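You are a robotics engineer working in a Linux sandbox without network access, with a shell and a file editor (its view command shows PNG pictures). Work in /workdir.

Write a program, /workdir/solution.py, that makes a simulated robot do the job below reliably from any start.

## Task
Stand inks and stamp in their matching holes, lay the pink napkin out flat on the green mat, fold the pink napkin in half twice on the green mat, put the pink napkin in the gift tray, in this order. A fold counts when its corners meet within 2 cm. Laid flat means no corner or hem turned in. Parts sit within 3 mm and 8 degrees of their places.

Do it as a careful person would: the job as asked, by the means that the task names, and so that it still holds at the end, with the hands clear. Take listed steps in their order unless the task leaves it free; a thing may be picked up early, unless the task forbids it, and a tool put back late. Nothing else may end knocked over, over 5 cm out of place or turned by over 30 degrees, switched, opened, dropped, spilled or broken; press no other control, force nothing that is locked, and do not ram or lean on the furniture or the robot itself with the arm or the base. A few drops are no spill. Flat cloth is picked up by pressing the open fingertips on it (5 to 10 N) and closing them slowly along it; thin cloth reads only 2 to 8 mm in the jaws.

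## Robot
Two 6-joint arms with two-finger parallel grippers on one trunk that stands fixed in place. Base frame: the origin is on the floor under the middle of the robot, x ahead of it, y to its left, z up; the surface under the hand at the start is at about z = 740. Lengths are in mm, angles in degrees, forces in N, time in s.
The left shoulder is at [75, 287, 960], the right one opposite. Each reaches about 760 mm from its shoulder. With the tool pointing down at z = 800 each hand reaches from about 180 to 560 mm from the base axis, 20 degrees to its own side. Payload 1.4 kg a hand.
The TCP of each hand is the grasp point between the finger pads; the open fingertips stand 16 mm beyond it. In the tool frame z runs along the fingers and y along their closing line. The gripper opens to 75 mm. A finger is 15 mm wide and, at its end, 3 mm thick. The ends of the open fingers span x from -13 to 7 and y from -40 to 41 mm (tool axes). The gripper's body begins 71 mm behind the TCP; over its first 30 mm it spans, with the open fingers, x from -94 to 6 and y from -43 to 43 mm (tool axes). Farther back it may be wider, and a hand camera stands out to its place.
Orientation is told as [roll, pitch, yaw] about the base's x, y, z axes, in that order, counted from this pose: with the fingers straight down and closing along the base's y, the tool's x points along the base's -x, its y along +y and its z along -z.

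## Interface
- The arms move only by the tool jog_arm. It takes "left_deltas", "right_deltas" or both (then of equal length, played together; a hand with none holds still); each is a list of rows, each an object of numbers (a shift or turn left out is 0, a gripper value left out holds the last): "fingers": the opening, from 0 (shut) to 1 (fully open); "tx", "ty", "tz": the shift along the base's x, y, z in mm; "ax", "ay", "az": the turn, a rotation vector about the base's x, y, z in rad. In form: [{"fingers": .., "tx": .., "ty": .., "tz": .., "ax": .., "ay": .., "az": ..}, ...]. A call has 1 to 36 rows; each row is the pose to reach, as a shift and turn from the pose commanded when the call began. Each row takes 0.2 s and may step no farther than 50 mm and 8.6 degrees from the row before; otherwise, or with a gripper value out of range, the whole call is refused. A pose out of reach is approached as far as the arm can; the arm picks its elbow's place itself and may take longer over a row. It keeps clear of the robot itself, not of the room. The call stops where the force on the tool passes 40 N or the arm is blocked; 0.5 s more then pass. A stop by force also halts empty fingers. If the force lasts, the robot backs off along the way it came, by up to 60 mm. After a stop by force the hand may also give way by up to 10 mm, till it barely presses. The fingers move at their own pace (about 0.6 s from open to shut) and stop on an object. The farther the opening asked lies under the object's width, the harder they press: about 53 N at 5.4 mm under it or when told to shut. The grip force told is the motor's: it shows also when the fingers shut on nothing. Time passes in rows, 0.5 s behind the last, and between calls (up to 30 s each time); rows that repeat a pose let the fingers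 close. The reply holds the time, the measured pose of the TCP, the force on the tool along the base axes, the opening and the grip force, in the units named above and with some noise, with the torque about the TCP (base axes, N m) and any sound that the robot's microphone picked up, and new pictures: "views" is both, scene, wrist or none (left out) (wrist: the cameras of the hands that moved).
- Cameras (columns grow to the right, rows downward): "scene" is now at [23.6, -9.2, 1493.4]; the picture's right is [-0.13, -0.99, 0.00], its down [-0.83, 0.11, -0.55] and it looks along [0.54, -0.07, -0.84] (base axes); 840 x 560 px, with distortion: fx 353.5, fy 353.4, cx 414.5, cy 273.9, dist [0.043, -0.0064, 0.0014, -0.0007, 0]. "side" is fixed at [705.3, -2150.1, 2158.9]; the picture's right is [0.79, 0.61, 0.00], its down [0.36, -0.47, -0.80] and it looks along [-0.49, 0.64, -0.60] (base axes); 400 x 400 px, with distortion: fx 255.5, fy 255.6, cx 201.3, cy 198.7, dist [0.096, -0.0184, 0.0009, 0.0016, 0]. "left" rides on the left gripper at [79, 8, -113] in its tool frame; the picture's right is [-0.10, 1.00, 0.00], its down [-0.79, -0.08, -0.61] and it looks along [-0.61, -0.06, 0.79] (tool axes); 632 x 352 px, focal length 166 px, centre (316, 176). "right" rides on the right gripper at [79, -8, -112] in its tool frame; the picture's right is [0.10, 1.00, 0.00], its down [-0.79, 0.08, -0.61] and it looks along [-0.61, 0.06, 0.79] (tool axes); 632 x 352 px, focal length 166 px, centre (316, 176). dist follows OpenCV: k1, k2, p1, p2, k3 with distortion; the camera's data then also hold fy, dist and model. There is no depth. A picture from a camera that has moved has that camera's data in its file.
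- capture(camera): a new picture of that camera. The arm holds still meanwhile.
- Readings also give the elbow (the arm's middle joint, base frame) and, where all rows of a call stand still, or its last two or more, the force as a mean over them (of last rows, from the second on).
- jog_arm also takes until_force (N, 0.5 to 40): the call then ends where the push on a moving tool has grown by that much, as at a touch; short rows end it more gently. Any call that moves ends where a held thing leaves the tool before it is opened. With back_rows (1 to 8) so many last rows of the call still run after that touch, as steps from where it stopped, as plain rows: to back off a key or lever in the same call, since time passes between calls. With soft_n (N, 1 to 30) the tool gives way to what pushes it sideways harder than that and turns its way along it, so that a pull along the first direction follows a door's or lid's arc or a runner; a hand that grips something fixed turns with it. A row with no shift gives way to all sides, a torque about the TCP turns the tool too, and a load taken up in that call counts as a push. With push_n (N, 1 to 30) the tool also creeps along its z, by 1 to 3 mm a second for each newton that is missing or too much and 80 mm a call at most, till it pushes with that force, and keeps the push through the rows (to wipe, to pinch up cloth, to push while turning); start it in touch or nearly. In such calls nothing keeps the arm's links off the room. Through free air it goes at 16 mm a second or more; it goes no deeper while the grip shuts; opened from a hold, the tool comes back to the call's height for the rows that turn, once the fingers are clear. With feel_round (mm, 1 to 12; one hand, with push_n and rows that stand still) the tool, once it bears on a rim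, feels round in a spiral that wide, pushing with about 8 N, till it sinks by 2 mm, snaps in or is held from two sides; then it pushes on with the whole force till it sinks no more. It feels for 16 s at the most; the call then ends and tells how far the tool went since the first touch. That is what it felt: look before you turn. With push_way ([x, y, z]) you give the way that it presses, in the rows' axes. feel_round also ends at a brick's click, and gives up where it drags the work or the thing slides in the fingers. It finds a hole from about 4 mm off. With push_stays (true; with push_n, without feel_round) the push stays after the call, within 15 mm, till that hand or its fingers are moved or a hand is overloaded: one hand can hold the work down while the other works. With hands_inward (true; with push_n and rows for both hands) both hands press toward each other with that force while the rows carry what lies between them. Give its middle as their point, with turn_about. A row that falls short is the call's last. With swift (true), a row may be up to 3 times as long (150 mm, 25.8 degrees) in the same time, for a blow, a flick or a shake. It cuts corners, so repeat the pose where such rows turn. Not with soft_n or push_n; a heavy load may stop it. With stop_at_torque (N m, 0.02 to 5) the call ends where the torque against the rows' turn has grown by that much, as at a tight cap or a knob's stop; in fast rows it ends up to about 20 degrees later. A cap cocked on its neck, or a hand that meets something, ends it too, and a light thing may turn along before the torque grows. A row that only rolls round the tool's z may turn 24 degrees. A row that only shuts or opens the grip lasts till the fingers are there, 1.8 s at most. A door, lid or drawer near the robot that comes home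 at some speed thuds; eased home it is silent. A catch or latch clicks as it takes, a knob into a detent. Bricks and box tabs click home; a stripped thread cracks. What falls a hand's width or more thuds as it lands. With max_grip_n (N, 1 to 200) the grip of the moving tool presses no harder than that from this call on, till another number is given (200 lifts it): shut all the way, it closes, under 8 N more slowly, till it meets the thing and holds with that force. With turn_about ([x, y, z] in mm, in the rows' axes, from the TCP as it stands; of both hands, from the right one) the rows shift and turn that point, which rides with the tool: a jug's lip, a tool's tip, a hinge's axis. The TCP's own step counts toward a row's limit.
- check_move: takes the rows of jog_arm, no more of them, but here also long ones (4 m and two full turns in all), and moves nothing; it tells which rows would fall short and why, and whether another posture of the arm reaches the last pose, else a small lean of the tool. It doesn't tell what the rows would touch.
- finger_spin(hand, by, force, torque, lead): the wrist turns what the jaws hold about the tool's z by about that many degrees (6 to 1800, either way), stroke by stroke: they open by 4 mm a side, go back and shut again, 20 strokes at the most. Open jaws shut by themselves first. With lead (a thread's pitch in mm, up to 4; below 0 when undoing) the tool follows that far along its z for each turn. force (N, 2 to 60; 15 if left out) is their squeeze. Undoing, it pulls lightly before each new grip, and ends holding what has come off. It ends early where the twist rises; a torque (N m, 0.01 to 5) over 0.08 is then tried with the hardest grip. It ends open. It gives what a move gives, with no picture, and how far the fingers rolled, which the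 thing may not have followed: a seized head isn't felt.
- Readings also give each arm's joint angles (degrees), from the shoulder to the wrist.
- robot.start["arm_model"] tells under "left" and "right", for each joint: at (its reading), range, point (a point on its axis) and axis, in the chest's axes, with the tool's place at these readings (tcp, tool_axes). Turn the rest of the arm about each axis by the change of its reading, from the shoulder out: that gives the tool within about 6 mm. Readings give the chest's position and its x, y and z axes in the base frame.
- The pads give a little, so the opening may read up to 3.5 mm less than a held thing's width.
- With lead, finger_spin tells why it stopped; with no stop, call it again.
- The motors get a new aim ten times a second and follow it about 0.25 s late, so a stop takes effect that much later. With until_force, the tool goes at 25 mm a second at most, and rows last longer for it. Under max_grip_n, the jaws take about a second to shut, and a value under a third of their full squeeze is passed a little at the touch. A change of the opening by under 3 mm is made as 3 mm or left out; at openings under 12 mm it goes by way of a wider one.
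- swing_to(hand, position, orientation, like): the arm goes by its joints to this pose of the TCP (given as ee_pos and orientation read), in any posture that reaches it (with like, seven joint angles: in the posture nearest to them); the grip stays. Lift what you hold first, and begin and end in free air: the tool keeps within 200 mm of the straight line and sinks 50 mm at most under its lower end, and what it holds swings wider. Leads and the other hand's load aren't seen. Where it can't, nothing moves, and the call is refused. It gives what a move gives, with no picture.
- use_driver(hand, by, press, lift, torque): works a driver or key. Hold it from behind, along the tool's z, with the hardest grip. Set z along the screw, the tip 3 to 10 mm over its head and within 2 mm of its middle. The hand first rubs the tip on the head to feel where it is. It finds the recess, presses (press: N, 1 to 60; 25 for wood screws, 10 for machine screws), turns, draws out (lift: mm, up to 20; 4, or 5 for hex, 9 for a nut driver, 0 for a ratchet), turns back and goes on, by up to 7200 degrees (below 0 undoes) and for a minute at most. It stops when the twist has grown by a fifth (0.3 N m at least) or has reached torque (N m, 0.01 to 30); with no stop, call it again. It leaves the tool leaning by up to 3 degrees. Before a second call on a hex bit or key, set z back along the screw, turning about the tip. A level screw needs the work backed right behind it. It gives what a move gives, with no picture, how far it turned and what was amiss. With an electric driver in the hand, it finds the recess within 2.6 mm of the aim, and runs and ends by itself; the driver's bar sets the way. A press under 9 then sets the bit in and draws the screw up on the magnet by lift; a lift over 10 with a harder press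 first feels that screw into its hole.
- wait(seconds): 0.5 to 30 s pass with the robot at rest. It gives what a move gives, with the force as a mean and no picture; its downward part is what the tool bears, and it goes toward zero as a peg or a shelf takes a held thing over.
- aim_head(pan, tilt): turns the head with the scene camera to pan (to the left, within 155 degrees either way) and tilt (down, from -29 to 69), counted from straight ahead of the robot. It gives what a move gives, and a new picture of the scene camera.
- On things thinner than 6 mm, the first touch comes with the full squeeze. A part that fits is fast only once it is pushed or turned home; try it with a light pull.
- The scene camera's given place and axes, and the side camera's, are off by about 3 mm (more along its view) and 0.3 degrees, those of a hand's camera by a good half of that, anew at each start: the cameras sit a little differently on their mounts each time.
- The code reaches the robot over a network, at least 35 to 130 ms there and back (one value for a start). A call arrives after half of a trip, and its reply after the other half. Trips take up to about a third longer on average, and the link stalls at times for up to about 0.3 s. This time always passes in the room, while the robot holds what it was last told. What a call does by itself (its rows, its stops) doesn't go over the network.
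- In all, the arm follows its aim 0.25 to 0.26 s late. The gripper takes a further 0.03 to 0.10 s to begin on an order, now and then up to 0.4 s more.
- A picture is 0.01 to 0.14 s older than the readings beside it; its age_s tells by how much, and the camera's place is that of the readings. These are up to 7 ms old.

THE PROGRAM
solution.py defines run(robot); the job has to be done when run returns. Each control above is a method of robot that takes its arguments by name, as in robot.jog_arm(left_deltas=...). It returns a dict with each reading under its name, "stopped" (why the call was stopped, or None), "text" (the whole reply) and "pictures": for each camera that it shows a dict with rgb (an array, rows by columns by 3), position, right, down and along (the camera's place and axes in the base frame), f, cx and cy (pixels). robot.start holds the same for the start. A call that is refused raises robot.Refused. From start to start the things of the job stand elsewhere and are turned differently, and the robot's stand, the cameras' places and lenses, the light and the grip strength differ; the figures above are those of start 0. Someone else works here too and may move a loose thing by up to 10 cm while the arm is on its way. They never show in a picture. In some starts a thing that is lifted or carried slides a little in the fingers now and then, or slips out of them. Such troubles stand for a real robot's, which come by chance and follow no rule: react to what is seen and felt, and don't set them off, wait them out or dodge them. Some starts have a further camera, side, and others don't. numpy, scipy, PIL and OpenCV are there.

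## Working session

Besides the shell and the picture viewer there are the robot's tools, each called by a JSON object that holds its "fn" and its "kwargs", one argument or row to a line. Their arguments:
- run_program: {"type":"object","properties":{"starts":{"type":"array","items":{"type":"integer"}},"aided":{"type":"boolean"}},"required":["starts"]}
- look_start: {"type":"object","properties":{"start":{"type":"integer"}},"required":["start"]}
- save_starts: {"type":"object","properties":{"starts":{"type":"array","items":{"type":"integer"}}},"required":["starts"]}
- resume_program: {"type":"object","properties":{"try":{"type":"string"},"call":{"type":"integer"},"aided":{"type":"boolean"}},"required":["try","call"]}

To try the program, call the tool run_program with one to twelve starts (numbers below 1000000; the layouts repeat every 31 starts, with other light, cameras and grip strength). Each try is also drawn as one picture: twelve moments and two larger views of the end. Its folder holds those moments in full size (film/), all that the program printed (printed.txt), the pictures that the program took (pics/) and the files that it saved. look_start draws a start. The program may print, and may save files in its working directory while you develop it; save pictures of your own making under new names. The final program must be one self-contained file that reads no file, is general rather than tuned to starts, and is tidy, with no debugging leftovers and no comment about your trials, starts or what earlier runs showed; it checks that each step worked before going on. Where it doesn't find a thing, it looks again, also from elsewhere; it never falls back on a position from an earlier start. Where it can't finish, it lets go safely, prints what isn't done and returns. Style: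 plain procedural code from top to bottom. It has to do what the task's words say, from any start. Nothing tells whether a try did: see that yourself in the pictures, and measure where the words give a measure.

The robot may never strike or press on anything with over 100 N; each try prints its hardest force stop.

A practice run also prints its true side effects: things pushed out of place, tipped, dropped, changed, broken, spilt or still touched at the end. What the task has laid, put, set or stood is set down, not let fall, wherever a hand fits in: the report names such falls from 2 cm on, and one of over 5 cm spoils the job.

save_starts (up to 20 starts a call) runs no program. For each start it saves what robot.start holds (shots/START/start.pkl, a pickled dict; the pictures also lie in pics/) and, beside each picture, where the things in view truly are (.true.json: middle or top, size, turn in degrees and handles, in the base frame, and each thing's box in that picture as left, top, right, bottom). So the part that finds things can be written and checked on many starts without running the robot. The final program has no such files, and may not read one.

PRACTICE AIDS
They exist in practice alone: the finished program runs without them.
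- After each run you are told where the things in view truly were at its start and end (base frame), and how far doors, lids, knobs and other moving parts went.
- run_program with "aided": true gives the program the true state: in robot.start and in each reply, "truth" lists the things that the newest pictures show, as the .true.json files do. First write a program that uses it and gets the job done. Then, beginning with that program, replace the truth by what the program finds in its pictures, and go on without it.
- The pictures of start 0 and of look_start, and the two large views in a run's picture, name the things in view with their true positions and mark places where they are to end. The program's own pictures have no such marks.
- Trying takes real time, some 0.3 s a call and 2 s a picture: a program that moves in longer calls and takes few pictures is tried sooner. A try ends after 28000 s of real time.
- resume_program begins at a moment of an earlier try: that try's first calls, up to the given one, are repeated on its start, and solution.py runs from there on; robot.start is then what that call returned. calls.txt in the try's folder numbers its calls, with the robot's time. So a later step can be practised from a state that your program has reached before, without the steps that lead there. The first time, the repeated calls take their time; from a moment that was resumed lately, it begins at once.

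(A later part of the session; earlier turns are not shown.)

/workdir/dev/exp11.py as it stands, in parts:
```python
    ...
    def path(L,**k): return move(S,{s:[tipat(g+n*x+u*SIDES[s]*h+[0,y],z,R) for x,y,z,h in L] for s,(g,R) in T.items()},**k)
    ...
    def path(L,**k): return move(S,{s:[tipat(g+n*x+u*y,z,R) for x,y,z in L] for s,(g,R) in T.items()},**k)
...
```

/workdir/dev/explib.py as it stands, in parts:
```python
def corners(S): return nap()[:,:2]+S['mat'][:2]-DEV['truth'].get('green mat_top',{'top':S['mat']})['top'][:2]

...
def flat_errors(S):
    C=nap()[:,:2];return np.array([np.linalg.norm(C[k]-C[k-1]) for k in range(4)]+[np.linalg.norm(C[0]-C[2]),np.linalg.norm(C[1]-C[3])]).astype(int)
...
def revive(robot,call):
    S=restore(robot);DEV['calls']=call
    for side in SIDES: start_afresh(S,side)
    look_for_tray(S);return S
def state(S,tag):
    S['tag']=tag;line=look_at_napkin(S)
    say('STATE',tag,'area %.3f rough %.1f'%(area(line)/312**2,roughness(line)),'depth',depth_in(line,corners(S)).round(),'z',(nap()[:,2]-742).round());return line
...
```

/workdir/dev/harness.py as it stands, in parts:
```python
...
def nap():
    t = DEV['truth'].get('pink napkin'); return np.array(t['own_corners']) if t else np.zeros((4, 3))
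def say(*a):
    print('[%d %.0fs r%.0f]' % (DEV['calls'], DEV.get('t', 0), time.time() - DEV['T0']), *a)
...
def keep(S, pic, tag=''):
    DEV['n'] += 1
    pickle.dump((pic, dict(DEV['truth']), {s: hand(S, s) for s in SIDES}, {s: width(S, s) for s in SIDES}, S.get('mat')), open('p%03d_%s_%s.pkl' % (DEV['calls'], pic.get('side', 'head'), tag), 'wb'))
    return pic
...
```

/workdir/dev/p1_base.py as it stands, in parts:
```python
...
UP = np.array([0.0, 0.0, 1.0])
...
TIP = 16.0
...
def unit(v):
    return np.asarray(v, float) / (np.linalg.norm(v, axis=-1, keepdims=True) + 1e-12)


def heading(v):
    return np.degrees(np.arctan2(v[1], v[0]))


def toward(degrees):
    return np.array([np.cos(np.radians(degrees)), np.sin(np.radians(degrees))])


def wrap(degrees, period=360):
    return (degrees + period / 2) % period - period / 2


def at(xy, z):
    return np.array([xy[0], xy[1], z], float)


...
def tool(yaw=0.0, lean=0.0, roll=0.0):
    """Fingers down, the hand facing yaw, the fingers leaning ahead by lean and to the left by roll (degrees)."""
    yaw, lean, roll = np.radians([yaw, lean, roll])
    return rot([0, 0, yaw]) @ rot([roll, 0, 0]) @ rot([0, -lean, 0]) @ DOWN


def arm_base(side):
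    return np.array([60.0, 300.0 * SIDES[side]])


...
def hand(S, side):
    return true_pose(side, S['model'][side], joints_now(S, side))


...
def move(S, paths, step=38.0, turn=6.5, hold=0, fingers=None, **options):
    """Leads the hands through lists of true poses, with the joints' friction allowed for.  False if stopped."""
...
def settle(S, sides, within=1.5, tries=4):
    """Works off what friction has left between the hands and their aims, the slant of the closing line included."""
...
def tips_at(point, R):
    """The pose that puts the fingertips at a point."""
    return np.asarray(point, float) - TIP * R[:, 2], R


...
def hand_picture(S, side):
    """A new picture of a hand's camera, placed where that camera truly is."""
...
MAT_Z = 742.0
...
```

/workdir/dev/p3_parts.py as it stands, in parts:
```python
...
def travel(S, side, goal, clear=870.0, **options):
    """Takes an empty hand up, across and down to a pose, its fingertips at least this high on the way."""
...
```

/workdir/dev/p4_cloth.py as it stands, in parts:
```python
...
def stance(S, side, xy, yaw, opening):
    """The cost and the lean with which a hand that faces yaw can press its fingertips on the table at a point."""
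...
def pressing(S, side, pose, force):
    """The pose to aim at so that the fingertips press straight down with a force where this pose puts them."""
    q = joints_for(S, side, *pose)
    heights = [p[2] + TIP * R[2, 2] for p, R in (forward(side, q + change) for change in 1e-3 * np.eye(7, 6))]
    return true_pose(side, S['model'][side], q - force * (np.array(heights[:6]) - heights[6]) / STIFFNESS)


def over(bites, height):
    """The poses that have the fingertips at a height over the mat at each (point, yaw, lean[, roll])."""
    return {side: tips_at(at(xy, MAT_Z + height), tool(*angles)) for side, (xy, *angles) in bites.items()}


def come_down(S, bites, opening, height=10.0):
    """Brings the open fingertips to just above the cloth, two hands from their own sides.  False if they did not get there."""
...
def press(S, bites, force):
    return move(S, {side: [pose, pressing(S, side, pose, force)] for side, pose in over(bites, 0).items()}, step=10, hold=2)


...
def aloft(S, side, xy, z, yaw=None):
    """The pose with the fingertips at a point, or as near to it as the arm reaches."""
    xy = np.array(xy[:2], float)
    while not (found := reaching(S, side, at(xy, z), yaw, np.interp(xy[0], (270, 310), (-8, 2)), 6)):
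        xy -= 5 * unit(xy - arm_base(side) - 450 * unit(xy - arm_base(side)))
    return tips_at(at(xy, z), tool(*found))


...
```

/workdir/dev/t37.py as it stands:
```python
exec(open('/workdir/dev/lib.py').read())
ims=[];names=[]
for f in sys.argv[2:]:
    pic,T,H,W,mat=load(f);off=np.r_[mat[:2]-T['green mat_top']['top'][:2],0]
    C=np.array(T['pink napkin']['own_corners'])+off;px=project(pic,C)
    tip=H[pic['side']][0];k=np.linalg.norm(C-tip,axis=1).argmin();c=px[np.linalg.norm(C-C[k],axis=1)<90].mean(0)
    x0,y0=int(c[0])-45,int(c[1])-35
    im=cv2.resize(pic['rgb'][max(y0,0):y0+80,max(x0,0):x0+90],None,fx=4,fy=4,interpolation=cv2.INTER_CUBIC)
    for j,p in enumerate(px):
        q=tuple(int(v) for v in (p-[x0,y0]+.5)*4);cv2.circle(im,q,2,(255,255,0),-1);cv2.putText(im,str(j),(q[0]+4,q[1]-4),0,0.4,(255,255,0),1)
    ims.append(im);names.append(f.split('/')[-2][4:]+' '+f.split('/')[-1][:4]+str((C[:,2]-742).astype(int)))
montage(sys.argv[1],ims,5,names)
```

```bash
cd /workdir; cat dev/bv.sh dev/log.sh; sed -n '/^def room/,/^def survey/p' dev/p3_parts.py; grep -E "^\[(3[89][0-9]|41[01]) " runs/082_start11/printed.txt | cut -c1-220
```

```text
# bv.sh exp ck variant
python3 /workdir/dev/build.py $1 $2 && echo "VARIANT=$3" >> /workdir/solution.py
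# log.sh N : printed lines of the newest run (or run N)
d=$(ls -d /workdir/runs/${1:-}*_start* | tail -1); echo $d; grep -v '^ *$' $d/printed.txt | sed 's/array//g; s/, dtype=float32//g; s/  */ /g' | cut -c1-${2:-200}
def room(S, side, pose, points, spared=None):
    """How far these points of the hand, and the arm, keep from the table, wall, trunk, tray and standing things."""
    p, R = pose
    body, points = points[:, 2] < -60, points @ R.T + p
    pan, shoulder, elbow, wrist = joints_for(S, side, p, R)[:4]
    link = rot([0, 0, pan]) @ rot([0, shoulder + elbow + wrist, 0])
    motors = p + R @ [-44, 0, -166] + np.array([[105, 0, 0], [0, 0, 74], [0, 0, -50]]) @ link.T
    gaps = [points[body, 2].min() - MAT_Z,
            S['mat'][1] + WALL_FROM_MAT - max(points[:, 1].max(), motors[:, 1].max() + 45),
            np.maximum(points[:, 0] - TRUNK_X, points[:, 2] - TRUNK_Z).min(),
            (np.linalg.norm(points[:, :2] - arm_base(side), axis=1) - np.interp(points[:, 2], (920, 960), (62, 90))).min(),
            np.max([off_tray(S, points), within_floor(S, points), points[:, 2] - RIM_Z + 6], 0).min()]
    posts = [(*foot[:2], 13, foot[2] + 40) for colour, foot in S['feet'].items() if colour != spared]
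    posts += [(*foot[:2], 11.5, foot[2] + 58) for colour, foot in S['feet'].items() if colour != spared]
    for x, y, radius, top in posts + S['heap']:
        gaps.append(np.maximum(np.hypot(points[:, 0] - x, points[:, 1] - y) - radius, points[:, 2] - top).min())
    return min(gaps)


def apart(S, poses):
    """How far the arms keep from each other with the hands in these poses."""
    balls = {}
    for side, pose in poses.items():
        R, t, balls[side] = np.eye(3), np.array([0.0, 300.0 * SIDES[side], 0.0]), []
        for point, axis, angle, link in zip(JOINT_POINTS, JOINT_AXES, joints_for(S, side, *pose), ARM_BALLS):
            turn = rot(axis * angle)
            t, R = R @ (point - turn @ point) + t, R @ turn
            balls[side] += [(*(R @ ball[:3] + t), ball[3]) for ball in link]
    left, right = np.array(balls['left'])[:, None], np.array(balls['right'])
    return (np.linalg.norm((left - right)[..., :3], axis=2) - (left + right)[..., 3]).min()


def strain(S, side, pose, points):
    """The cost of a pose that is near the joints' limits or near other things."""
    spare = margin(S, side, *pose)
    if spare < 2:
        return np.inf
    gap = room(S, side, pose, points)
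    return 0.6 * max(10 - spare, 0) + max(9 - gap, 0) + 20 * max(2 - gap, 0)


def best_grasp(S, side, colour, foot, leans, grips, picking):
    """The cheapest (cost, yaw, lean, grip) for holding a part that stands at foot.  For picking it has to be in sight."""
    bearing = heading(foot[:2] - arm_base(side))
    best = (np.inf, None, None, None)
    for height, size in grips:
        points = hand_points(size + (20 if picking else 8))
        for turn, lean in grid(np.arange(-90, 91, 10), leans):
            cost = abs(turn) / 12 + abs(lean - 12) / 5 + (height - 28) / 2 + 4 * S['setbacks'][colour] * S['dice'].random()
            cost += 4 * max(-SIDES[side] * bearing - 62, 0)
            if cost < best[0]:
                R = tool(bearing + turn, lean)
                low, high = tips_at(foot + UP * height, R), tips_at(foot + UP * (height + 70), R)
                spare = min(margin(S, side, *low), margin(S, side, *high))
                if spare > 3:
                    gap = min(room(S, side, low, points, colour), room(S, side, high, points, colour))
                    cost += 0.6 * max(14 - spare, 0) + 0.8 * max(10 - gap, 0) + 5 * max(3 - gap, 0)
                    for p in (low[0], high[0])[:2 * picking]:
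                        sight = np.linspace(CAMERA, R.T @ (foot - p), 20)[:-2]
                        cost += 1.5 * np.clip(8 - room(S, side, (p, R), sight, colour), 0, 12)
                    best = min(best, (cost, bearing + turn, lean, (height, size)), key=lambda entry: entry[0])
    return best


def round_the_base(side, start, goal):
    """Poses from start to goal on a way that keeps off the arm's own base."""
    way = []
    for share in np.linspace(0, 1, 2 + int(np.linalg.norm(goal[0] - start[0]) / 80))[1:]:
        p, R = between(start, goal, share)
        outward = p[:2] - arm_base(side)
        least = min(300, np.linalg.norm(start[0][:2] - arm_base(side)) + 500 * share,
                    np.linalg.norm(goal[0][:2] - arm_base(side)) + 500 * (1 - share))
        way.append((at(arm_base(side) + unit(outward) * max(np.linalg.norm(outward), least), p[2]), R))
    return way


def travel(S, side, goal, clear=870.0, **options):
    """Takes an empty hand up, across and down to a pose, its fingertips at least this high on the way."""
    start = S['aim'][side]
    first, last = [(at(p, max(p[2], clear - TIP * R[2, 2])), R) for p, R in (start, goal)]
    way = [first] if start[0][2] < first[0][2] - 5 else []
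    if first[0][2] > last[0][2] + 120:
        first = at(0.3 * start[0] + 0.7 * goal[0], last[0][2] + 70), between(start, goal, 0.7)[1]
        way.append(first)
    return move(S, {side: way + round_the_base(side, first, last) + [goal]}, step=42, **options)


def withdraw(S, sides=tuple(SIDES)):
    """Lifts the hands straight up and parks them.  Where that way is barred, they first step ahead or outward."""
    for step in ((0, 0, 0), (38, 0, 16), (8, 38, 16), (30, 24, 16)):
        paths = {}
        for side in sides:
            p, R = S['aim'][side]
            if np.linalg.norm(p - parked(side)[0]) > 25:
                p = p + np.multiply(step, [1, SIDES[side], 1])
                paths[side] = [(p, R)] * any(step) + [(at(p, max(p[2], 880)), R), parked(side)]
        if not paths or move(S, paths, step=44, hold=1):
            break
    for side in S['astray'] & set(sides):
        start_afresh(S, side)


# ---------------------------------------------------------------- standing the inks and the stamp in their holes

def hole_place(S, colour):
    return from_frame(S['tray'], HOLES[colour], FLOOR_Z)


def look_for_tray(S):
    """Finds the tray, turning the head if need be, and gives the picture."""
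    withdraw(S)
    for pan in (None, 20, -20, 0):
        if pan is not None:
            S['robot'].aim_head(pan=pan, tilt=56)
        pic = head_picture(S)
        tray = find_tray(pic, S['mat'][:2] + [-200, 40], S['mat'][:2] + [250, 500])
        if tray is not None:
            S['tray'] = tray
            S['feet'] = {colour: hole_place(S, colour) for colour in S['placed']}
            return pic
    raise Trouble('the gift tray is not in view')


def sightings(S, pic, colour, least):
    """The places beside the tray where a picture shows this part standing, the likeliest first."""
    return [foot for score, foot in standing_parts(pic, colour, S['mat'][:2] + [-260, -620], S['mat'][:2] + [330, 300])
            if score > least and off_tray(S, foot) > 10
            and sum(np.linalg.norm(foot - wrong) < 15 for wrong in S['not found at'][colour]) < 3]


def note_parts(S, pic):
    """Notes where the picture shows those parts standing whose places are not known."""
    for colour in PARTS:
        if colour not in S['feet'] and (found := sightings(S, pic, colour, 0.15)):
            S['feet'][colour] = found[0]


def seated(S, pic, colour):
    """How well a picture fits the part standing in its hole."""
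    near = hole_place(S, colour) + grid(np.arange(-6, 7), np.arange(-6, 7), [0])
    return part_scores(pic, likeness(pic, colour), PARTS[colour], near, np.tile(UP, (len(near), 1))).max()


def survey(S):
[383 569s r812] pinch 34 8 [('l', [547, 258, -32, 3]), ('r', [419, 74, -32, 3])] [[[-1, -1], [1, -5]], [[-3, -2], [-1, -3]], [[-1, -1], [0, 1]]] [1.8, 0.0]
[396 596s r892] pinch 44 12 [('r', [428, 74, -32, 3])] [[[-1, -6]], [[1, 1]]] [2.1]
[396 596s r892] lay out 1.0 [270.   20.7   0. ] 95 {'left': np.float64(-0.17309528598786983), 'right': np.float64(-0.17309528598786983)} 50
[411 622s r975] hang open 0.95 top 760.0 [[243, 172, 760], [533, 146, 743], [529, -154, 743], [222, -120, 742]] 
[411 622s r975] RESULT hang [292 291 300 308 433 409] area 0.975 rough 10.3 depth [-1.  9. -3. -1.]
[411 622s r975] pull 1 [391.   13.4  -0.1] [452.7  56.7   0. ] {'left': (array([521.9, 122.3]), np.int64(0), 6), 'right': (array([ 506.8, -115.1]), np.int64(0), 3)}
```

```bash
cd /workdir; cat dev/p6_tray.py; cat dev/mock.py; cat dev/build.py
```

```text
# ---------------------------------------------------------------- moving the tray, and putting the napkin in it

# Where the tray can be held: (u, v) on a wall and the wall's way in degrees.
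WALL_GRIPS = ([(u, v, way) for u in (-103, 103) for v in (-45, -15, 20, 60, 105) for way in (-90, 90)]
              + [(u, 138, way) for u in (-60, 0, 60) for way in (0, 180)])
WALL_OPENING = 20.0
# The way of the fingertips in towing the packet in, as (distance from the middle of the tray's floor, height).
TOW = ((180, 50), (100, 52), (20, 36), (-50, 20), (-106, 16))


def with_tray(S, frame):
    """The scene as it would be with the tray in another frame."""
    scene = dict(S, tray=frame)
    scene['feet'] = {colour: hole_place(scene, colour) for colour in S['placed']}
    return scene


def on_wall(frame, hold, height):
    """The left hand's pose with its fingertips astride the tray's wall, at a height over the rim."""
    u, v, way, lean = hold
    return tips_at(from_frame(frame, [u, v], RIM_Z + height), tool(np.degrees(frame[2]) + way, lean))


def way_between(start, goal, count):
    return np.linspace(start, np.r_[goal[:2], start[2] + wrap(goal[2] - start[2], 2 * np.pi)], count)


def wall_grip(S, goal, packet=None):
    """The best (cost, hold) for carrying the tray to a frame, with the fingers clear of a packet that lies in it."""
    points = hand_points(WALL_OPENING)
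    points, best = points[points[:, 2] < -20], (np.inf, None)
    scenes = [with_tray(S, frame) for frame in way_between(S['tray'], goal, 3)]
    for u, v, way in WALL_GRIPS:
        bias = np.hypot(u, v + 30) / 6 - 17 + abs(v + 30) / 15
        if packet is not None:
            bias += 3 * max(22 - np.linalg.norm(packet - from_frame(S['tray'], [u, v], 0)[:2], axis=1).min(), 0)
        for lean in sorted(range(-15, 42, 4), key=lambda lean: abs(lean - 5)):
            cost = bias + abs(lean - 5) / 5
            for scene in scenes:
                if cost < best[0]:
                    cost += max(strain(scene, 'left', on_wall(scene['tray'], (u, v, way, lean), z), points) for z in (-16, 40))
            best = min(best, (cost, (u, v, way, lean)), key=lambda entry: entry[0])
    return best


def carry_tray(S, goal, packet=None):
    """Lifts the tray a little by its wall and sets it down in another frame."""
    cost, hold = wall_grip(S, goal, packet)
    say('carry tray', S['tray'] * [1, 1, 57.3], goal * [1, 1, 57.3], cost, hold)  #DEV
    frames = way_between(S['tray'], goal, 6)
    if cost > 150 or not travel(S, 'left', on_wall(frames[0], hold, 15), hold=1, fingers={'left': WALL_OPENING}):
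        return
    settle(S, ['left'], 2, 3)
    move(S, {'left': on_wall(frames[0], hold, -15)}, step=10, hold=1)
    settle(S, ['left'], 2.5, 2)
    if miss(S, 'left')[2] < 6:
        grip(S, {'left': [13, 7, 0, 0]}, rows=4)
        say('wall', width(S, 'left'), miss(S, 'left'))  #DEV
        if (0.9 < width(S, 'left') < 9 and move(S, {'left': on_wall(frames[0], hold, 3)}, step=6, hold=1)
                and move(S, {'left': [on_wall(frame, hold, 3) for frame in frames[1:]]}, step=12, turn=3, hold=2)):
            settle(S, ['left'], 3, 2)
        p, R = S['aim']['left']
        move(S, {'left': (at(p, on_wall(goal, hold, -17)[0][2]), R)}, step=6, hold=2)
    let_go(S, 'left', WALL_OPENING)


def move_tray(S, goal, within=12.0, loaded=False):
    """Brings the tray to a frame and checks that it got there.  loaded: the folded napkin lies in it."""
    for count in range(5):
        pic = look_for_tray(S)
        off = S['tray'] - goal
        say('tray off', off[:2], wrap(np.degrees(off[2])))  #DEV
        if np.linalg.norm(off[:2]) < within and abs(wrap(np.degrees(off[2]))) < within / 2:
            return True
        if count < 4:
            packet = napkin_outline(pic, S['mat'], FLOOR_Z + 10) if loaded else None
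            steps = [frame for frame in way_between(S['tray'], goal, 4)[:0:-1] if wall_grip(S, frame, packet)[0] < 90]
            carry_tray(S, steps[0] if steps else goal, packet)
    return False


def tray_faults(S, frames):
    """By how many mm the tray, in each of these frames, would come too near the wall, the trunk or the table's edge."""
    rim = in_frames(frames, oblong(-TRAY_HALF[0], *TRAY_HALF))
    return np.maximum([rim[..., 1].max(1) - S['mat'][1] - WALL_FROM_MAT + 25, TRUNK_X + 25 - rim[..., 0].min(1),
                       S['mat'][0] - 165 - frames[:, 0]], 0).sum(0)


def make_room(S):
    """Moves the tray to the left where it, or what stands in it, is in the way of the work on the mat."""
    def lack(frames):
        rim = in_frames(frames, oblong(-TRAY_HALF[0], *TRAY_HALF))[..., 1].min(1)
        holes = in_frames(frames, list(HOLES.values()))[..., 1].min(1)
        return np.maximum(max(S['mat'][1] + 200, 130) - rim, max(S['mat'][1] + 230, 230) - holes)

    if lack(S['tray'][None])[0] > 0:
        changes = grid([-40, 0, 40], np.arange(10, 330, 10), np.radians(np.arange(-90, 91, 10)))
        frames = S['tray'] + changes
        costs = 2 * np.maximum(lack(frames) + 25, 0) + 5 * tray_faults(S, frames) + np.abs(changes) @ [0.1, 0.1, 12]
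        move_tray(S, min(frames[np.argsort(costs)[:12]], key=lambda frame: wall_grip(S, frame)[0] // 20), 20)


def closed_corner(line):
    """The frame at the packet's near left corner, where all its layers join; its x runs along the diagonal."""
    corners = four_corners(line)
    middle = corners.mean(0)
    corner = corners[((corners - middle) @ toward(115)).argmax()]
    frame = np.r_[corner, np.radians(heading(middle - corner))]
    return np.r_[from_frame(frame, [to_frame(frame, line)[:, 0].min(), 0], 0)[:2], frame[2]]


def towing(S, frame, ahead, height):
    """The pose of the left hand with its fingertips on a frame's x axis, and closing along it."""
    point, yaw = from_frame(frame, [ahead, 0], MAT_Z + height), wrap(np.degrees(frame[2]) + 110, 180) - 20
    return max((tips_at(point, tool(yaw, lean)) for lean in range(4, 42, 2)), key=lambda pose: min(margin(S, 'left', *pose), 8))


def nip(S, corner, inside):
    """Grips the packet's corner: one finger rests on it, and the other one comes up to that from outside."""
    openings = np.linspace(inside + 10, 0, 7)
    above = [towing(S, corner, inside - openings[0] / 2, height) for height in (50, 15)]
    if not (travel(S, 'left', above[0], hold=1, fingers={'left': openings[0]}) and move(S, {'left': above[1]}, step=15, hold=1)):
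        return False
    settle(S, ['left'], 2, 3)
    a = nap()  #DEV
    poses = [pressing(S, 'left', towing(S, corner, inside - opening / 2, 2), 2.5) for opening in openings]
    move(S, {'left': poses[0]}, step=8, hold=2)
    if not move(S, {'left': poses[1:]}, hold=2, fingers={'left': openings[1:]}):
        grip(S, {'left': 0})
    say('nip', inside, corner * [1, 1, 57.3], width(S, 'left'), to_frame(corner, tips(S, 'left')), gaps().max(), (to_frame(corner, nap()) - to_frame(corner, a)).T.round().tolist())  #DEV
    return move(S, {'left': towing(S, corner, inside - 8, 12)}, step=8, hold=1) and holds_cloth(S, 'left')


def lane(tray, slant):
    """The frame in the middle of the tray's floor whose x runs to one (slant 1) or the other (-1) of its free corners."""
    return np.r_[from_frame(tray, FLOOR_MIDDLE, 0)[:2], tray[2] + np.radians(90 + 45 * slant)]


def dock(S, corner):
    """The frame for the tray that has a free corner just before the packet's corner, and the slant of the lane from there."""
    options = []
    for swerve, slant in grid(np.arange(-40, 21, 4), [-1, 1]):
        way = corner[2] + np.radians(swerve)
        turn = way - np.radians(90 + 45 * slant)
        frame = np.r_[from_frame(np.r_[from_frame(np.r_[corner[:2], way], [-190, 0], 0)[:2], turn], -FLOOR_MIDDLE, 0)[:2], turn]
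        cost = abs(swerve) / 2 + abs(wrap(np.degrees(turn - S['tray'][2]))) / 15 + tray_faults(S, frame[None])[0] / 2
        cost += strain(with_tray(S, frame), 'left', towing(S, lane(frame, slant), *TOW[-1]), hand_points(20))
        options.append((cost, frame, slant, swerve))
    say('dock', [(round(c), (f * [1, 1, 57.3]).round().tolist(), int(w), int(v)) for c, f, w, v in sorted(options, key=lambda o: o[0])[:3]])  #DEV
    options = sorted(options, key=lambda option: option[0])[:5]
    return min(options, key=lambda option: option[0] + min(wall_grip(S, option[1])[0], 60))[1:3]


def put_in_tray(S, line):
    """Brings the tray up to the packet, and tows that by its closed corner over the wall.  True if it lies neatly inside."""
    for inside in (19, 23, 27, 27):
        look_for_tray(S)
        frame, slant = dock(S, closed_corner(line))
        if not move_tray(S, frame, 14):
            raise Trouble('the tray cannot be brought up to the napkin')
        line = look_at_napkin(S, z=CLOTH_Z + 4)
        checkpoint(S, 'staged%d' % DEV['calls'])  #DEV
        S['last'] = lane(S['tray'], slant)  #DEV
        if misfit(line, 158, 156) > 22:
            return False
        if nip(S, closed_corner(line), inside):
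            move(S, {'left': [towing(S, lane(S['tray'], slant), *stage) for stage in TOW]}, step=10, turn=4, hold=2)
        release(S, ['left'], 20, 12)
        S['tag'] = 'tray'  #DEV
        line = look_at_napkin(S, z=CLOTH_Z + 4)
        judged(S, line)  #DEV
        if off_tray(S, line).min() < 1:
            return lies_in_tray(S, line)
    return False


def lies_in_tray(S, line):
    say('in tray', within_floor(S, line).min().round(), misfit(line, 160, 156))  #DEV
    return within_floor(S, line).min() > -12 and misfit(line, 160, 156) < 30


def take_out(S):
    """Lifts a napkin that has come to lie badly off the tray, and lays it on the mat."""
    for _ in range(4):
        look_for_tray(S)
        line = look_at_napkin(S)
        if off_tray(S, line).min() > 0:
            return
        cost, *bite = bite_near(S, 'left', line, line.mean(0) + S['dice'].normal(0, 15, 2))
        frame = best_frame(S, frames_round(S, np.arange(0, 360, 30)), oblong(0, 300, 80), [('left', (0, 0), 500), ('left', (330, 0), 520)])
        if cost < np.inf and pinch(S, {'left': bite}, 34, 6):
            lay(S, frame, 330, {'left': (0, None)})
        release(S)
# mock.py checkpoint.pkl head pictures...  : runs solution.py on a perfect robot that shows these pictures in turn
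import sys,pickle,base64,zlib,os,numpy as np
src=open('/workdir/solution.py').read();G={};exec(compile(src,'solution.py','exec'),G)
ck=open(sys.argv[1],'rb').read();G['RESUME']=base64.b64encode(zlib.compress(ck)).decode();S0=pickle.loads(ck)[0]
pics=[pickle.load(open(f,'rb'))[0] for f in sys.argv[2:]];os.chdir('/tmp/x')
Rot=G['Rotation'];DOWN=G['DOWN']
class Mock:
    Refused=ValueError
    def __init__(s):
        s.pose={k:G['forward'](k,S0['command'][k]) for k in ('left','right')};s.w=dict(left=75,right=75);s.t=0;s.start=s.reply()
    def reply(s):
        r={'t':s.t,'stopped':None,'text':'t: 0','pictures':{k:s.pic(k) for k in s.pose}}
        for k,(p,R) in s.pose.items():
            r[k+'_ee_pos']=list(p);r[k+'_orientation']=list(Rot.from_matrix(R@DOWN).as_euler('xyz',degrees=True));r[k+'_width']=s.w[k];r[k+'_force']=[0,0,0];r[k+"_joint angles"]=[0]*7
        return r
    def pic(s,k):
        p,R=s.pose[k];A=R@np.array([[0,1,0],[-.79,0,-.61],[-.61,0,.79]]).T
        return dict(rgb=np.zeros((352,632,3),np.uint8),position=p+R@[79,0,-112],right=A[:,0],down=A[:,1],along=A[:,2],f=166,cx=316,cy=176)
    def swing_to(s,**k): return s.reply()
    def jog_arm(s,**k):
        for side in s.pose:
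            rows=k.get(side+'_deltas')
            if not rows: continue
            p0,R0=last=s.pose[side];assert len(rows)<=36
            for r in rows:
                p=p0+[r.get(a,0) for a in('tx','ty','tz')];R=G['rot']([r.get(a,0) for a in('ax','ay','az')])@R0
                assert np.linalg.norm(p-last[0])<=(150 if k.get("swift") else 50) and np.degrees(np.linalg.norm(G['rotvec'](R@last[1].T)))<=(25.8 if k.get("swift") else 8.6)
                last=p,R
                if 'fingers' in r: s.w[side]=max(75*r['fingers'],1.5)
            s.pose[side]=last;n=len(rows)
            if os.environ.get('V'): print('   ',side,n,(p+16*R[:,2]).round(),np.degrees(G['inverse'](side,p,R)).round(),s.w[side])
        s.t+=0.2*n+0.6;return s.reply()
    def wait(s,**k): return s.reply()
    def aim_head(s,**k): return s.capture()
    def capture(s,**k):
        r=s.reply();r['pictures']={'scene':G['nudged'](pics.pop(0) if len(pics)>1 else pics[0],-S0['head error'])};return r
G['run'](Mock())
import sys,base64,zlib,pickle,glob
# build.py exp.py [checkpoint.pkl]
s=''.join(open(f).read() for f in sorted(glob.glob('/workdir/dev/p[0-9]_*.py')))
if sys.argv[1]=='final':
    s=''.join(l for l in s.splitlines(True) if '#DEV' not in l)
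else:
    s+=open('/workdir/dev/harness.py').read()+open('/workdir/dev/explib.py').read()
    if len(sys.argv)>2:
        b=open(sys.argv[2],'rb').read()
        s+='RESUME = %r\n'%base64.b64encode(zlib.compress(b)).decode()
        print('resume at call',pickle.loads(b)[1])
    if sys.argv[1]!='dev': s+=open('/workdir/dev/'+sys.argv[1]).read()
compile(s,'solution.py','exec')
open('/workdir/solution.py','w').write(s)
```

```bash
cd /workdir; cat > dev/exp56.py <<'EOF'
def zs(S,tag):
    C=corners(S);say(tag,'z',(nap()[:,2]-742).round(1).tolist(),C.round().astype(int).tolist(),flat_errors(S))
def rub(S,side,pts,force,yaw=None,opening=0,hold=4):
    yaw=heading(pts[0]-arm_base(side)) if yaw is None else yaw
    cost,lean=stance(S,side,pts[0],yaw,10)
    if lean is None: say('no stance');return
    b={side:(pts[0],yaw,lean)}
    come_down(S,b,opening,22);press(S,b,force)
    if len(pts)>1: move(S,{side:[pressing(S,side,over({side:(p,yaw,lean)},0)[side],force) for p in pts[1:]]},step=6,hold=2)
    else: move(S,{side:S['aim'][side]},hold=hold)
    zs(S,'  under')
    p,R=hand(S,side);move(S,{side:[(p+UP*3,R),(p+UP*35,R)]},step=14,hold=2)
def peek(S,side,k):
    C=corners(S);c=C.mean(0)
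    for yaw in (heading(C[k]-arm_base(side)),):
        travel(S,side,aloft(S,side,C[k]+30*toward(yaw),MAT_Z+30,yaw),clear=800,hold=1,fingers={side:75});keep(S,hand_picture(S,side),'close')
def run(robot):
    S=revive(robot,411)
    try:
        zs(S,'start');peek(S,'left',0);peek(S,'left',1)
        for d in (8,22,38):
            C=corners(S);u=unit(C.mean(0)-C[0]);rub(S,'left',[C[0]+d*u],10);zs(S,'ironed %d'%d)
        peek(S,'left',0)
        C=corners(S);u=unit(C.mean(0)-C[1]);rub(S,'left',[C[1]+0*u,C[1]+35*u],4);zs(S,'ear in');peek(S,'left',1)
        C=corners(S);rub(S,'left',[C[1]+25*u,C[1]-15*u],4);zs(S,'ear out');peek(S,'left',1)
        state(S,'end')
    except Exception: print(traceback.format_exc())
EOF
sh dev/bv.sh exp56.py runs/082_start11/ck_parts.pkl 0
```

```text
resume at call 306
```

{"fn": "resume_program", "kwargs": {
  "try": "082_start11",
  "call": 411,
  "aided": true
}}

```text
start 11: the program ran to its end; ended at 698 s after 51 calls; force stops 0; side effects: none; picture: runs/083_start11/film.png
truly, at the start (base frame, mm): gift tray middle [479.0, 272.0, 755.0], turned -105.0 degrees; blue ink bottle middle [481.0, -333.0, 769.0], turned -167.0 degrees; red ink bottle middle [375.0, -333.0, 769.0], turned 103.0 degrees; yellow ink bottle middle [283.0, -252.0, 769.0], turned 163.0 degrees; green ink bottle middle [399.0, -273.0, 769.0], turned -94.0 degrees; snowflake stamp middle [241.0, -376.0, 767.0], turned -6.0 degrees; pink napkin middle [539.0, -152.0, 758.0], its own corners [[510.0, -65.0, 744.0], [503.0, -162.0, 741.0], [554.0, -315.0, 741.0], [601.0, -90.0, 743.0]], 28% lying open; green mat top [425.0, 50.0, 742.0], turned -90.0 degrees; gift tray top [509.0, 263.0, 746.0], turned -105.0 degrees; green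 album page middle [346.0, -465.0, 755.0], turned -87.0 degrees; purple album page middle [432.0, -465.0, 755.0], turned -88.0 degrees; ribbed drying rest middle [435.0, -465.0, 746.0], turned -90.0 degrees; red album page middle [518.0, -465.0, 755.0], turned -91.0 degrees
truly, at the end (base frame, mm): gift tray middle [462.0, 422.0, 753.0], turned -108.0 degrees; blue ink bottle middle [386.0, 531.0, 773.0], turned -57.0 degrees; red ink bottle middle [374.0, 493.0, 773.0], turned 132.0 degrees; yellow ink bottle middle [362.0, 456.0, 773.0], turned 180.0 degrees; green ink bottle middle [350.0, 419.0, 773.0], turned -76.0 degrees; snowflake stamp middle [338.0, 380.0, 771.0], turned 86.0 degrees; pink napkin middle [398.0, 28.0, 743.0], its own corners [[251.0, 191.0, 752.0], [549.0, 159.0, 743.0], [542.0, -143.0, 743.0], [231.0, -111.0, 743.0]], 98% lying open; green mat top [425.0, 50.0, 742.0], turned -90.0 degrees; gift tray top [491.0, 413.0, 744.0], turned -108.0 degrees; green album page middle [346.0, -465.0, 755.0], turned -87.0 degrees; purple album page middle [432.0, -465.0, 755.0], turned -88.0 degrees; ribbed drying rest middle [435.0, -465.0, 746.0], turned -90.0 degrees; white album page middle [346.0, -603.0, 755.0], turned -89.0 degrees
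[414 624s r608] start z [18.0, 1.0, 1.0, 0.0] [[247, 169], [537, 143], [533, -157], [226, -123]] [292 291 300 308 433 409]
[426 644s r622]   under z [3.0, 1.0, 1.0, 0.0] [[243, 176], [537, 143], [533, -157], [226, -123]] [299 295 300 308 441 409]
[427 646s r624] ironed 8 z [10.0, 1.0, 1.0, 0.0] [[243, 174], [537, 143], [533, -157], [226, -123]] [297 295 300 308 440 409]
[433 653s r629]   under z [8.0, 1.0, 1.0, 0.0] [[243, 174], [537, 143], [533, -157], [226, -123]] [297 295 300 308 440 409]
[434 655s r631] ironed 22 z [10.0, 1.0, 1.0, 0.0] [[243, 175], [537, 143], [533, -157], [226, -123]] [298 295 300 308 440 409]
[440 662s r637]   under z [11.0, 1.0, 1.0, 0.0] [[243, 175], [537, 143], [533, -157], [226, -123]] [298 295 300 308 440 409]
[441 664s r639] ironed 38 z [10.0, 1.0, 1.0, 0.0] [[244, 175], [537, 143], [533, -157], [226, -123]] [298 294 300 308 440 409]
[449 677s r649]   under z [10.0, 0.0, 1.0, 0.0] [[244, 175], [526, 134], [533, -157], [226, -123]] [298 284 291 308 440 395]
[450 679s r651] ear in z [10.0, 1.0, 1.0, 0.0] [[244, 175], [526, 141], [533, -157], [226, -123]] [298 284 298 308 440 399]
[457 689s r661]   under z [9.0, 1.0, 1.0, 1.0] [[255, 188], [554, 156], [546, -146], [235, -114]] [302 300 302 312 442 417]
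[458 691s r664] ear out z [10.0, 1.0, 1.0, 1.0] [[255, 188], [553, 156], [546, -146], [235, -114]] [302 299 302 312 442 417]
[462 698s r670] end open 0.98 top 753.0 [[251, 191, 752], [549, 159, 743], [542, -143, 743], [231, -111, 743]] 
[462 698s r670] STATE end area 1.000 rough 10.7 depth [-2.  8. -3. -1.] z [10.  1.  1.  1.]
```

```bash
cd /workdir; sh dev/log.sh; d=$(ls -d runs/*_start* | tail -1); python3 dev/t37.py /tmp/a.png $d/p*_close.pkl
```

```text
/workdir/runs/083_start11
[414 624s r608] start z [18.0, 1.0, 1.0, 0.0] [[247, 169], [537, 143], [533, -157], [226, -123]] [292 291 300 308 433 409]
[426 644s r622] under z [3.0, 1.0, 1.0, 0.0] [[243, 176], [537, 143], [533, -157], [226, -123]] [299 295 300 308 441 409]
[427 646s r624] ironed 8 z [10.0, 1.0, 1.0, 0.0] [[243, 174], [537, 143], [533, -157], [226, -123]] [297 295 300 308 440 409]
[433 653s r629] under z [8.0, 1.0, 1.0, 0.0] [[243, 174], [537, 143], [533, -157], [226, -123]] [297 295 300 308 440 409]
[434 655s r631] ironed 22 z [10.0, 1.0, 1.0, 0.0] [[243, 175], [537, 143], [533, -157], [226, -123]] [298 295 300 308 440 409]
[440 662s r637] under z [11.0, 1.0, 1.0, 0.0] [[243, 175], [537, 143], [533, -157], [226, -123]] [298 295 300 308 440 409]
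[441 664s r639] ironed 38 z [10.0, 1.0, 1.0, 0.0] [[244, 175], [537, 143], [533, -157], [226, -123]] [298 294 300 308 440 409]
[449 677s r649] under z [10.0, 0.0, 1.0, 0.0] [[244, 175], [526, 134], [533, -157], [226, -123]] [298 284 291 308 440 395]
[450 679s r651] ear in z [10.0, 1.0, 1.0, 0.0] [[244, 175], [526, 141], [533, -157], [226, -123]] [298 284 298 308 440 399]
[457 689s r661] under z [9.0, 1.0, 1.0, 1.0] [[255, 188], [554, 156], [546, -146], [235, -114]] [302 300 302 312 442 417]
[458 691s r664] ear out z [10.0, 1.0, 1.0, 1.0] [[255, 188], [553, 156], [546, -146], [235, -114]] [302 299 302 312 442 417]
[462 698s r670] end open 0.98 top 753.0 [[251, 191, 752], [549, 159, 743], [542, -143, 743], [231, -111, 743]] 
[462 698s r670] STATE end area 1.000 rough 10.7 depth [-2. 8. -3. -1.] z [10. 1. 1. 1.]
```

View /tmp/a.png

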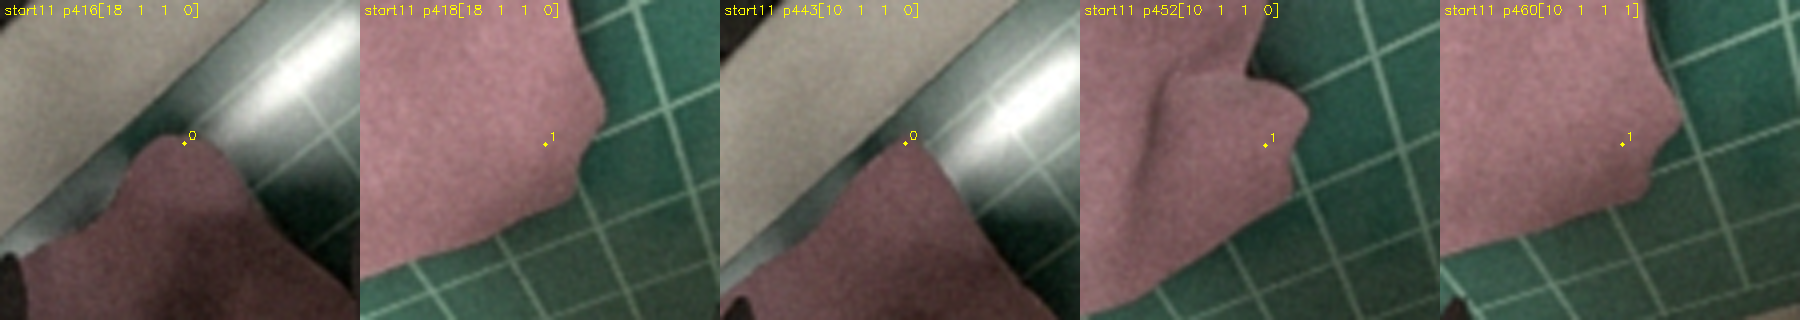

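```bash
cd /workdir; cat > dev/exp57.py <<'EOF'
def zs(S,tag):
    C=corners(S);say(tag,'z',(nap()[:,2]-742).round(1).tolist(),C.round().astype(int).tolist(),flat_errors(S))
def peek(S,side,k):
    C=corners(S);yaw=heading(C[k]-arm_base(side))
    travel(S,side,aloft(S,side,C[k]+30*toward(yaw),MAT_Z+30,yaw),clear=800,hold=1,fingers={side:75});keep(S,hand_picture(S,side),'close')
def trace(S,side,o,u,path,yaw,step=4,force=0):
    cost,lean=stance(S,side,o,yaw,10)
    P=lambda a,z:pressing(S,side,tips_at(at(o+a*u,MAT_Z+z),tool(yaw,lean)),force if z<=0 else 0)
    come_down(S,{side:(o+path[0][0]*u,yaw,lean)},0,22)
    move(S,{side:P(*path[0])},step=6,hold=2)
    if path[0][1]>0: settle(S,[side],1,3)
    for a,z in path[1:]:
        move(S,{side:P(a,z)},step=step,hold=1);p,R=hand(S,side);t=p+TIP*R[:,2]
        say('   ',a,z,'tip',round((t[:2]-o)@u,1),round(t[2]-MAT_Z,1),'ear',round((corners(S)[1]-o)@u,1),nap()[1,2]-742)
    p,R=hand(S,side);move(S,{side:[(p+UP*3,R),(p+UP*35,R)]},step=14,hold=2)
def run(robot):
    S=revive(robot,411)
    try:
        zs(S,'start');C=corners(S);u=unit(C[3]-C[1]);o=C[1].copy();yaw=wrap(heading(u)+90,180)
        if VARIANT==1: trace(S,'left',o,u,[(20,0),(35,0),(55,0)],yaw,force=3)
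        if VARIANT==2: trace(S,'left',o,u,[(-28,4),(-10,4),(0,4),(8,6),(14,12)],yaw)
        if VARIANT==3: trace(S,'left',o,u,[(-8,3),(-2,6),(6,7),(14,6),(22,2)],yaw)
        zs(S,'after');peek(S,'left',1)
    except Exception: print(traceback.format_exc())
EOF
sh dev/bv.sh exp57.py runs/082_start11/ck_parts.pkl 1
```

```text
resume at call 306
```

{"fn": "resume_program", "kwargs": {
  "try": "082_start11",
  "call": 411,
  "aided": true
}}

```text
start 11: the program ran to its end; ended at 642 s after 14 calls; force stops 0; side effects: none; picture: runs/084_start11/film.png
truly, at the start (base frame, mm): gift tray middle [479.0, 272.0, 755.0], turned -105.0 degrees; blue ink bottle middle [481.0, -333.0, 769.0], turned -167.0 degrees; red ink bottle middle [375.0, -333.0, 769.0], turned 103.0 degrees; yellow ink bottle middle [283.0, -252.0, 769.0], turned 163.0 degrees; green ink bottle middle [399.0, -273.0, 769.0], turned -94.0 degrees; snowflake stamp middle [241.0, -376.0, 767.0], turned -6.0 degrees; pink napkin middle [539.0, -152.0, 758.0], its own corners [[510.0, -65.0, 744.0], [503.0, -162.0, 741.0], [554.0, -315.0, 741.0], [601.0, -90.0, 743.0]], 28% lying open; green mat top [425.0, 50.0, 742.0], turned -90.0 degrees; gift tray top [509.0, 263.0, 746.0], turned -105.0 degrees; green album page middle [346.0, -465.0, 755.0], turned -87.0 degrees; purple album page middle [432.0, -465.0, 755.0], turned -88.0 degrees; ribbed drying rest middle [435.0, -465.0, 746.0], turned -90.0 degrees; red album page middle [518.0, -465.0, 755.0], turned -91.0 degrees
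truly, at the end (base frame, mm): gift tray middle [462.0, 422.0, 753.0], turned -108.0 degrees; blue ink bottle middle [386.0, 531.0, 773.0], turned -57.0 degrees; red ink bottle middle [374.0, 493.0, 773.0], turned 132.0 degrees; yellow ink bottle middle [362.0, 456.0, 773.0], turned 180.0 degrees; green ink bottle middle [350.0, 419.0, 773.0], turned -76.0 degrees; pink napkin middle [386.0, 17.0, 744.0], its own corners [[243.0, 172.0, 760.0], [528.0, 140.0, 743.0], [529.0, -154.0, 743.0], [222.0, -120.0, 742.0]], 94% lying open; green mat top [425.0, 50.0, 742.0], turned -90.0 degrees; gift tray top [491.0, 413.0, 744.0], turned -108.0 degrees; green album page middle [346.0, -465.0, 755.0], turned -87.0 degrees; purple album page middle [432.0, -465.0, 755.0], turned -88.0 degrees; ribbed drying rest middle [435.0, -465.0, 746.0], turned -90.0 degrees; white album page middle [346.0, -603.0, 755.0], turned -89.0 degrees
[414 624s r3] start z [18.0, 1.0, 1.0, 0.0] [[247, 169], [537, 143], [533, -157], [226, -123]] [292 291 300 308 433 409]
[421 635s r11]     35 0 tip 24.5 0.9 ear 0.0 1.0
[422 637s r14]     55 0 tip 44.0 1.1 ear 19.2 1.0
[423 639s r16] after z [18.0, 1.0, 1.0, 0.0] [[247, 169], [532, 137], [533, -157], [226, -123]] [292 286 294 308 433 401]
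```

```bash
cd /workdir; sh dev/bv.sh exp57.py runs/082_start11/ck_parts.pkl 2
```

```text
resume at call 306
```

{"fn": "resume_program", "kwargs": {
  "try": "082_start11",
  "call": 411,
  "aided": true
}}

```text
start 11: the program ran to its end; ended at 647 s after 19 calls; force stops 0; side effects: none; picture: runs/085_start11/film.png
truly, at the start (base frame, mm): gift tray middle [479.0, 272.0, 755.0], turned -105.0 degrees; blue ink bottle middle [481.0, -333.0, 769.0], turned -167.0 degrees; red ink bottle middle [375.0, -333.0, 769.0], turned 103.0 degrees; yellow ink bottle middle [283.0, -252.0, 769.0], turned 163.0 degrees; green ink bottle middle [399.0, -273.0, 769.0], turned -94.0 degrees; snowflake stamp middle [241.0, -376.0, 767.0], turned -6.0 degrees; pink napkin middle [539.0, -152.0, 758.0], its own corners [[510.0, -65.0, 744.0], [503.0, -162.0, 741.0], [554.0, -315.0, 741.0], [601.0, -90.0, 743.0]], 28% lying open; green mat top [425.0, 50.0, 742.0], turned -90.0 degrees; gift tray top [509.0, 263.0, 746.0], turned -105.0 degrees; green album page middle [346.0, -465.0, 755.0], turned -87.0 degrees; purple album page middle [432.0, -465.0, 755.0], turned -88.0 degrees; ribbed drying rest middle [435.0, -465.0, 746.0], turned -90.0 degrees; red album page middle [518.0, -465.0, 755.0], turned -91.0 degrees
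truly, at the end (base frame, mm): gift tray middle [462.0, 422.0, 753.0], turned -108.0 degrees; blue ink bottle middle [386.0, 531.0, 773.0], turned -57.0 degrees; red ink bottle middle [374.0, 493.0, 773.0], turned 132.0 degrees; yellow ink bottle middle [362.0, 456.0, 773.0], turned 180.0 degrees; green ink bottle middle [350.0, 419.0, 773.0], turned -76.0 degrees; pink napkin middle [386.0, 17.0, 744.0], its own corners [[243.0, 172.0, 760.0], [525.0, 138.0, 743.0], [529.0, -154.0, 743.0], [222.0, -120.0, 742.0]], 94% lying open; green mat top [425.0, 50.0, 742.0], turned -90.0 degrees; gift tray top [491.0, 413.0, 744.0], turned -108.0 degrees; green album page middle [346.0, -465.0, 755.0], turned -87.0 degrees; purple album page middle [432.0, -465.0, 755.0], turned -88.0 degrees; ribbed drying rest middle [435.0, -465.0, 746.0], turned -90.0 degrees; white album page middle [346.0, -603.0, 755.0], turned -89.0 degrees
[414 624s r3] start z [18.0, 1.0, 1.0, 0.0] [[247, 169], [537, 143], [533, -157], [226, -123]] [292 291 300 308 433 409]
[424 638s r10]     -10 4 tip -13.3 0.7 ear 0.6 1.0
[425 639s r12]     0 4 tip -2.1 0.7 ear 12.0 1.0
[426 640s r14]     8 6 tip 7.6 2.5 ear 22.8 1.0
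[427 642s r16]     14 12 tip 13.2 7.2 ear 24.2 1.0
[428 644s r18] after z [18.0, 1.0, 1.0, 0.0] [[247, 169], [529, 135], [533, -157], [226, -123]] [292 284 292 308 433 397]
```

```bash
cd /workdir; sh dev/bv.sh exp57.py runs/082_start11/ck_parts.pkl 3
```

```text
resume at call 306
```

{"fn": "resume_program", "kwargs": {
  "try": "082_start11",
  "call": 411,
  "aided": true
}}

```text
start 11: the program ran to its end; ended at 647 s after 20 calls; force stops 0; side effects: none; picture: runs/086_start11/film.png
truly, at the start (base frame, mm): gift tray middle [479.0, 272.0, 755.0], turned -105.0 degrees; blue ink bottle middle [481.0, -333.0, 769.0], turned -167.0 degrees; red ink bottle middle [375.0, -333.0, 769.0], turned 103.0 degrees; yellow ink bottle middle [283.0, -252.0, 769.0], turned 163.0 degrees; green ink bottle middle [399.0, -273.0, 769.0], turned -94.0 degrees; snowflake stamp middle [241.0, -376.0, 767.0], turned -6.0 degrees; pink napkin middle [539.0, -152.0, 758.0], its own corners [[510.0, -65.0, 744.0], [503.0, -162.0, 741.0], [554.0, -315.0, 741.0], [601.0, -90.0, 743.0]], 28% lying open; green mat top [425.0, 50.0, 742.0], turned -90.0 degrees; gift tray top [509.0, 263.0, 746.0], turned -105.0 degrees; green album page middle [346.0, -465.0, 755.0], turned -87.0 degrees; purple album page middle [432.0, -465.0, 755.0], turned -88.0 degrees; ribbed drying rest middle [435.0, -465.0, 746.0], turned -90.0 degrees; red album page middle [518.0, -465.0, 755.0], turned -91.0 degrees
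truly, at the end (base frame, mm): gift tray middle [462.0, 422.0, 753.0], turned -108.0 degrees; blue ink bottle middle [386.0, 531.0, 773.0], turned -57.0 degrees; red ink bottle middle [374.0, 493.0, 773.0], turned 132.0 degrees; yellow ink bottle middle [362.0, 456.0, 773.0], turned 180.0 degrees; green ink bottle middle [350.0, 419.0, 773.0], turned -76.0 degrees; pink napkin middle [386.0, 17.0, 744.0], its own corners [[243.0, 172.0, 760.0], [524.0, 141.0, 743.0], [529.0, -154.0, 743.0], [222.0, -120.0, 742.0]], 94% lying open; green mat top [425.0, 50.0, 742.0], turned -90.0 degrees; gift tray top [491.0, 413.0, 744.0], turned -108.0 degrees; green album page middle [346.0, -465.0, 755.0], turned -87.0 degrees; purple album page middle [432.0, -465.0, 755.0], turned -88.0 degrees; ribbed drying rest middle [435.0, -465.0, 746.0], turned -90.0 degrees; white album page middle [346.0, -603.0, 755.0], turned -89.0 degrees
[414 624s r5] start z [18.0, 1.0, 1.0, 0.0] [[247, 169], [537, 143], [533, -157], [226, -123]] [292 291 300 308 433 409]
[425 638s r18]     -2 6 tip -4.5 4.5 ear -0.8 1.0
[426 640s r20]     6 7 tip 5.6 3.5 ear 8.6 1.0
[427 641s r22]     14 6 tip 13.8 2.7 ear 16.4 0.0
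[428 642s r24]     22 2 tip 18.7 2.2 ear 20.6 0.0
[429 644s r26] after z [18.0, 1.0, 1.0, 0.0] [[247, 169], [528, 138], [533, -157], [226, -123]] [292 282 295 308 433 399]
```

```bash
cd /workdir; python3 dev/t37.py /tmp/a.png runs/08[456]_start11/p*_close.pkl
```

```text
(no output)
```

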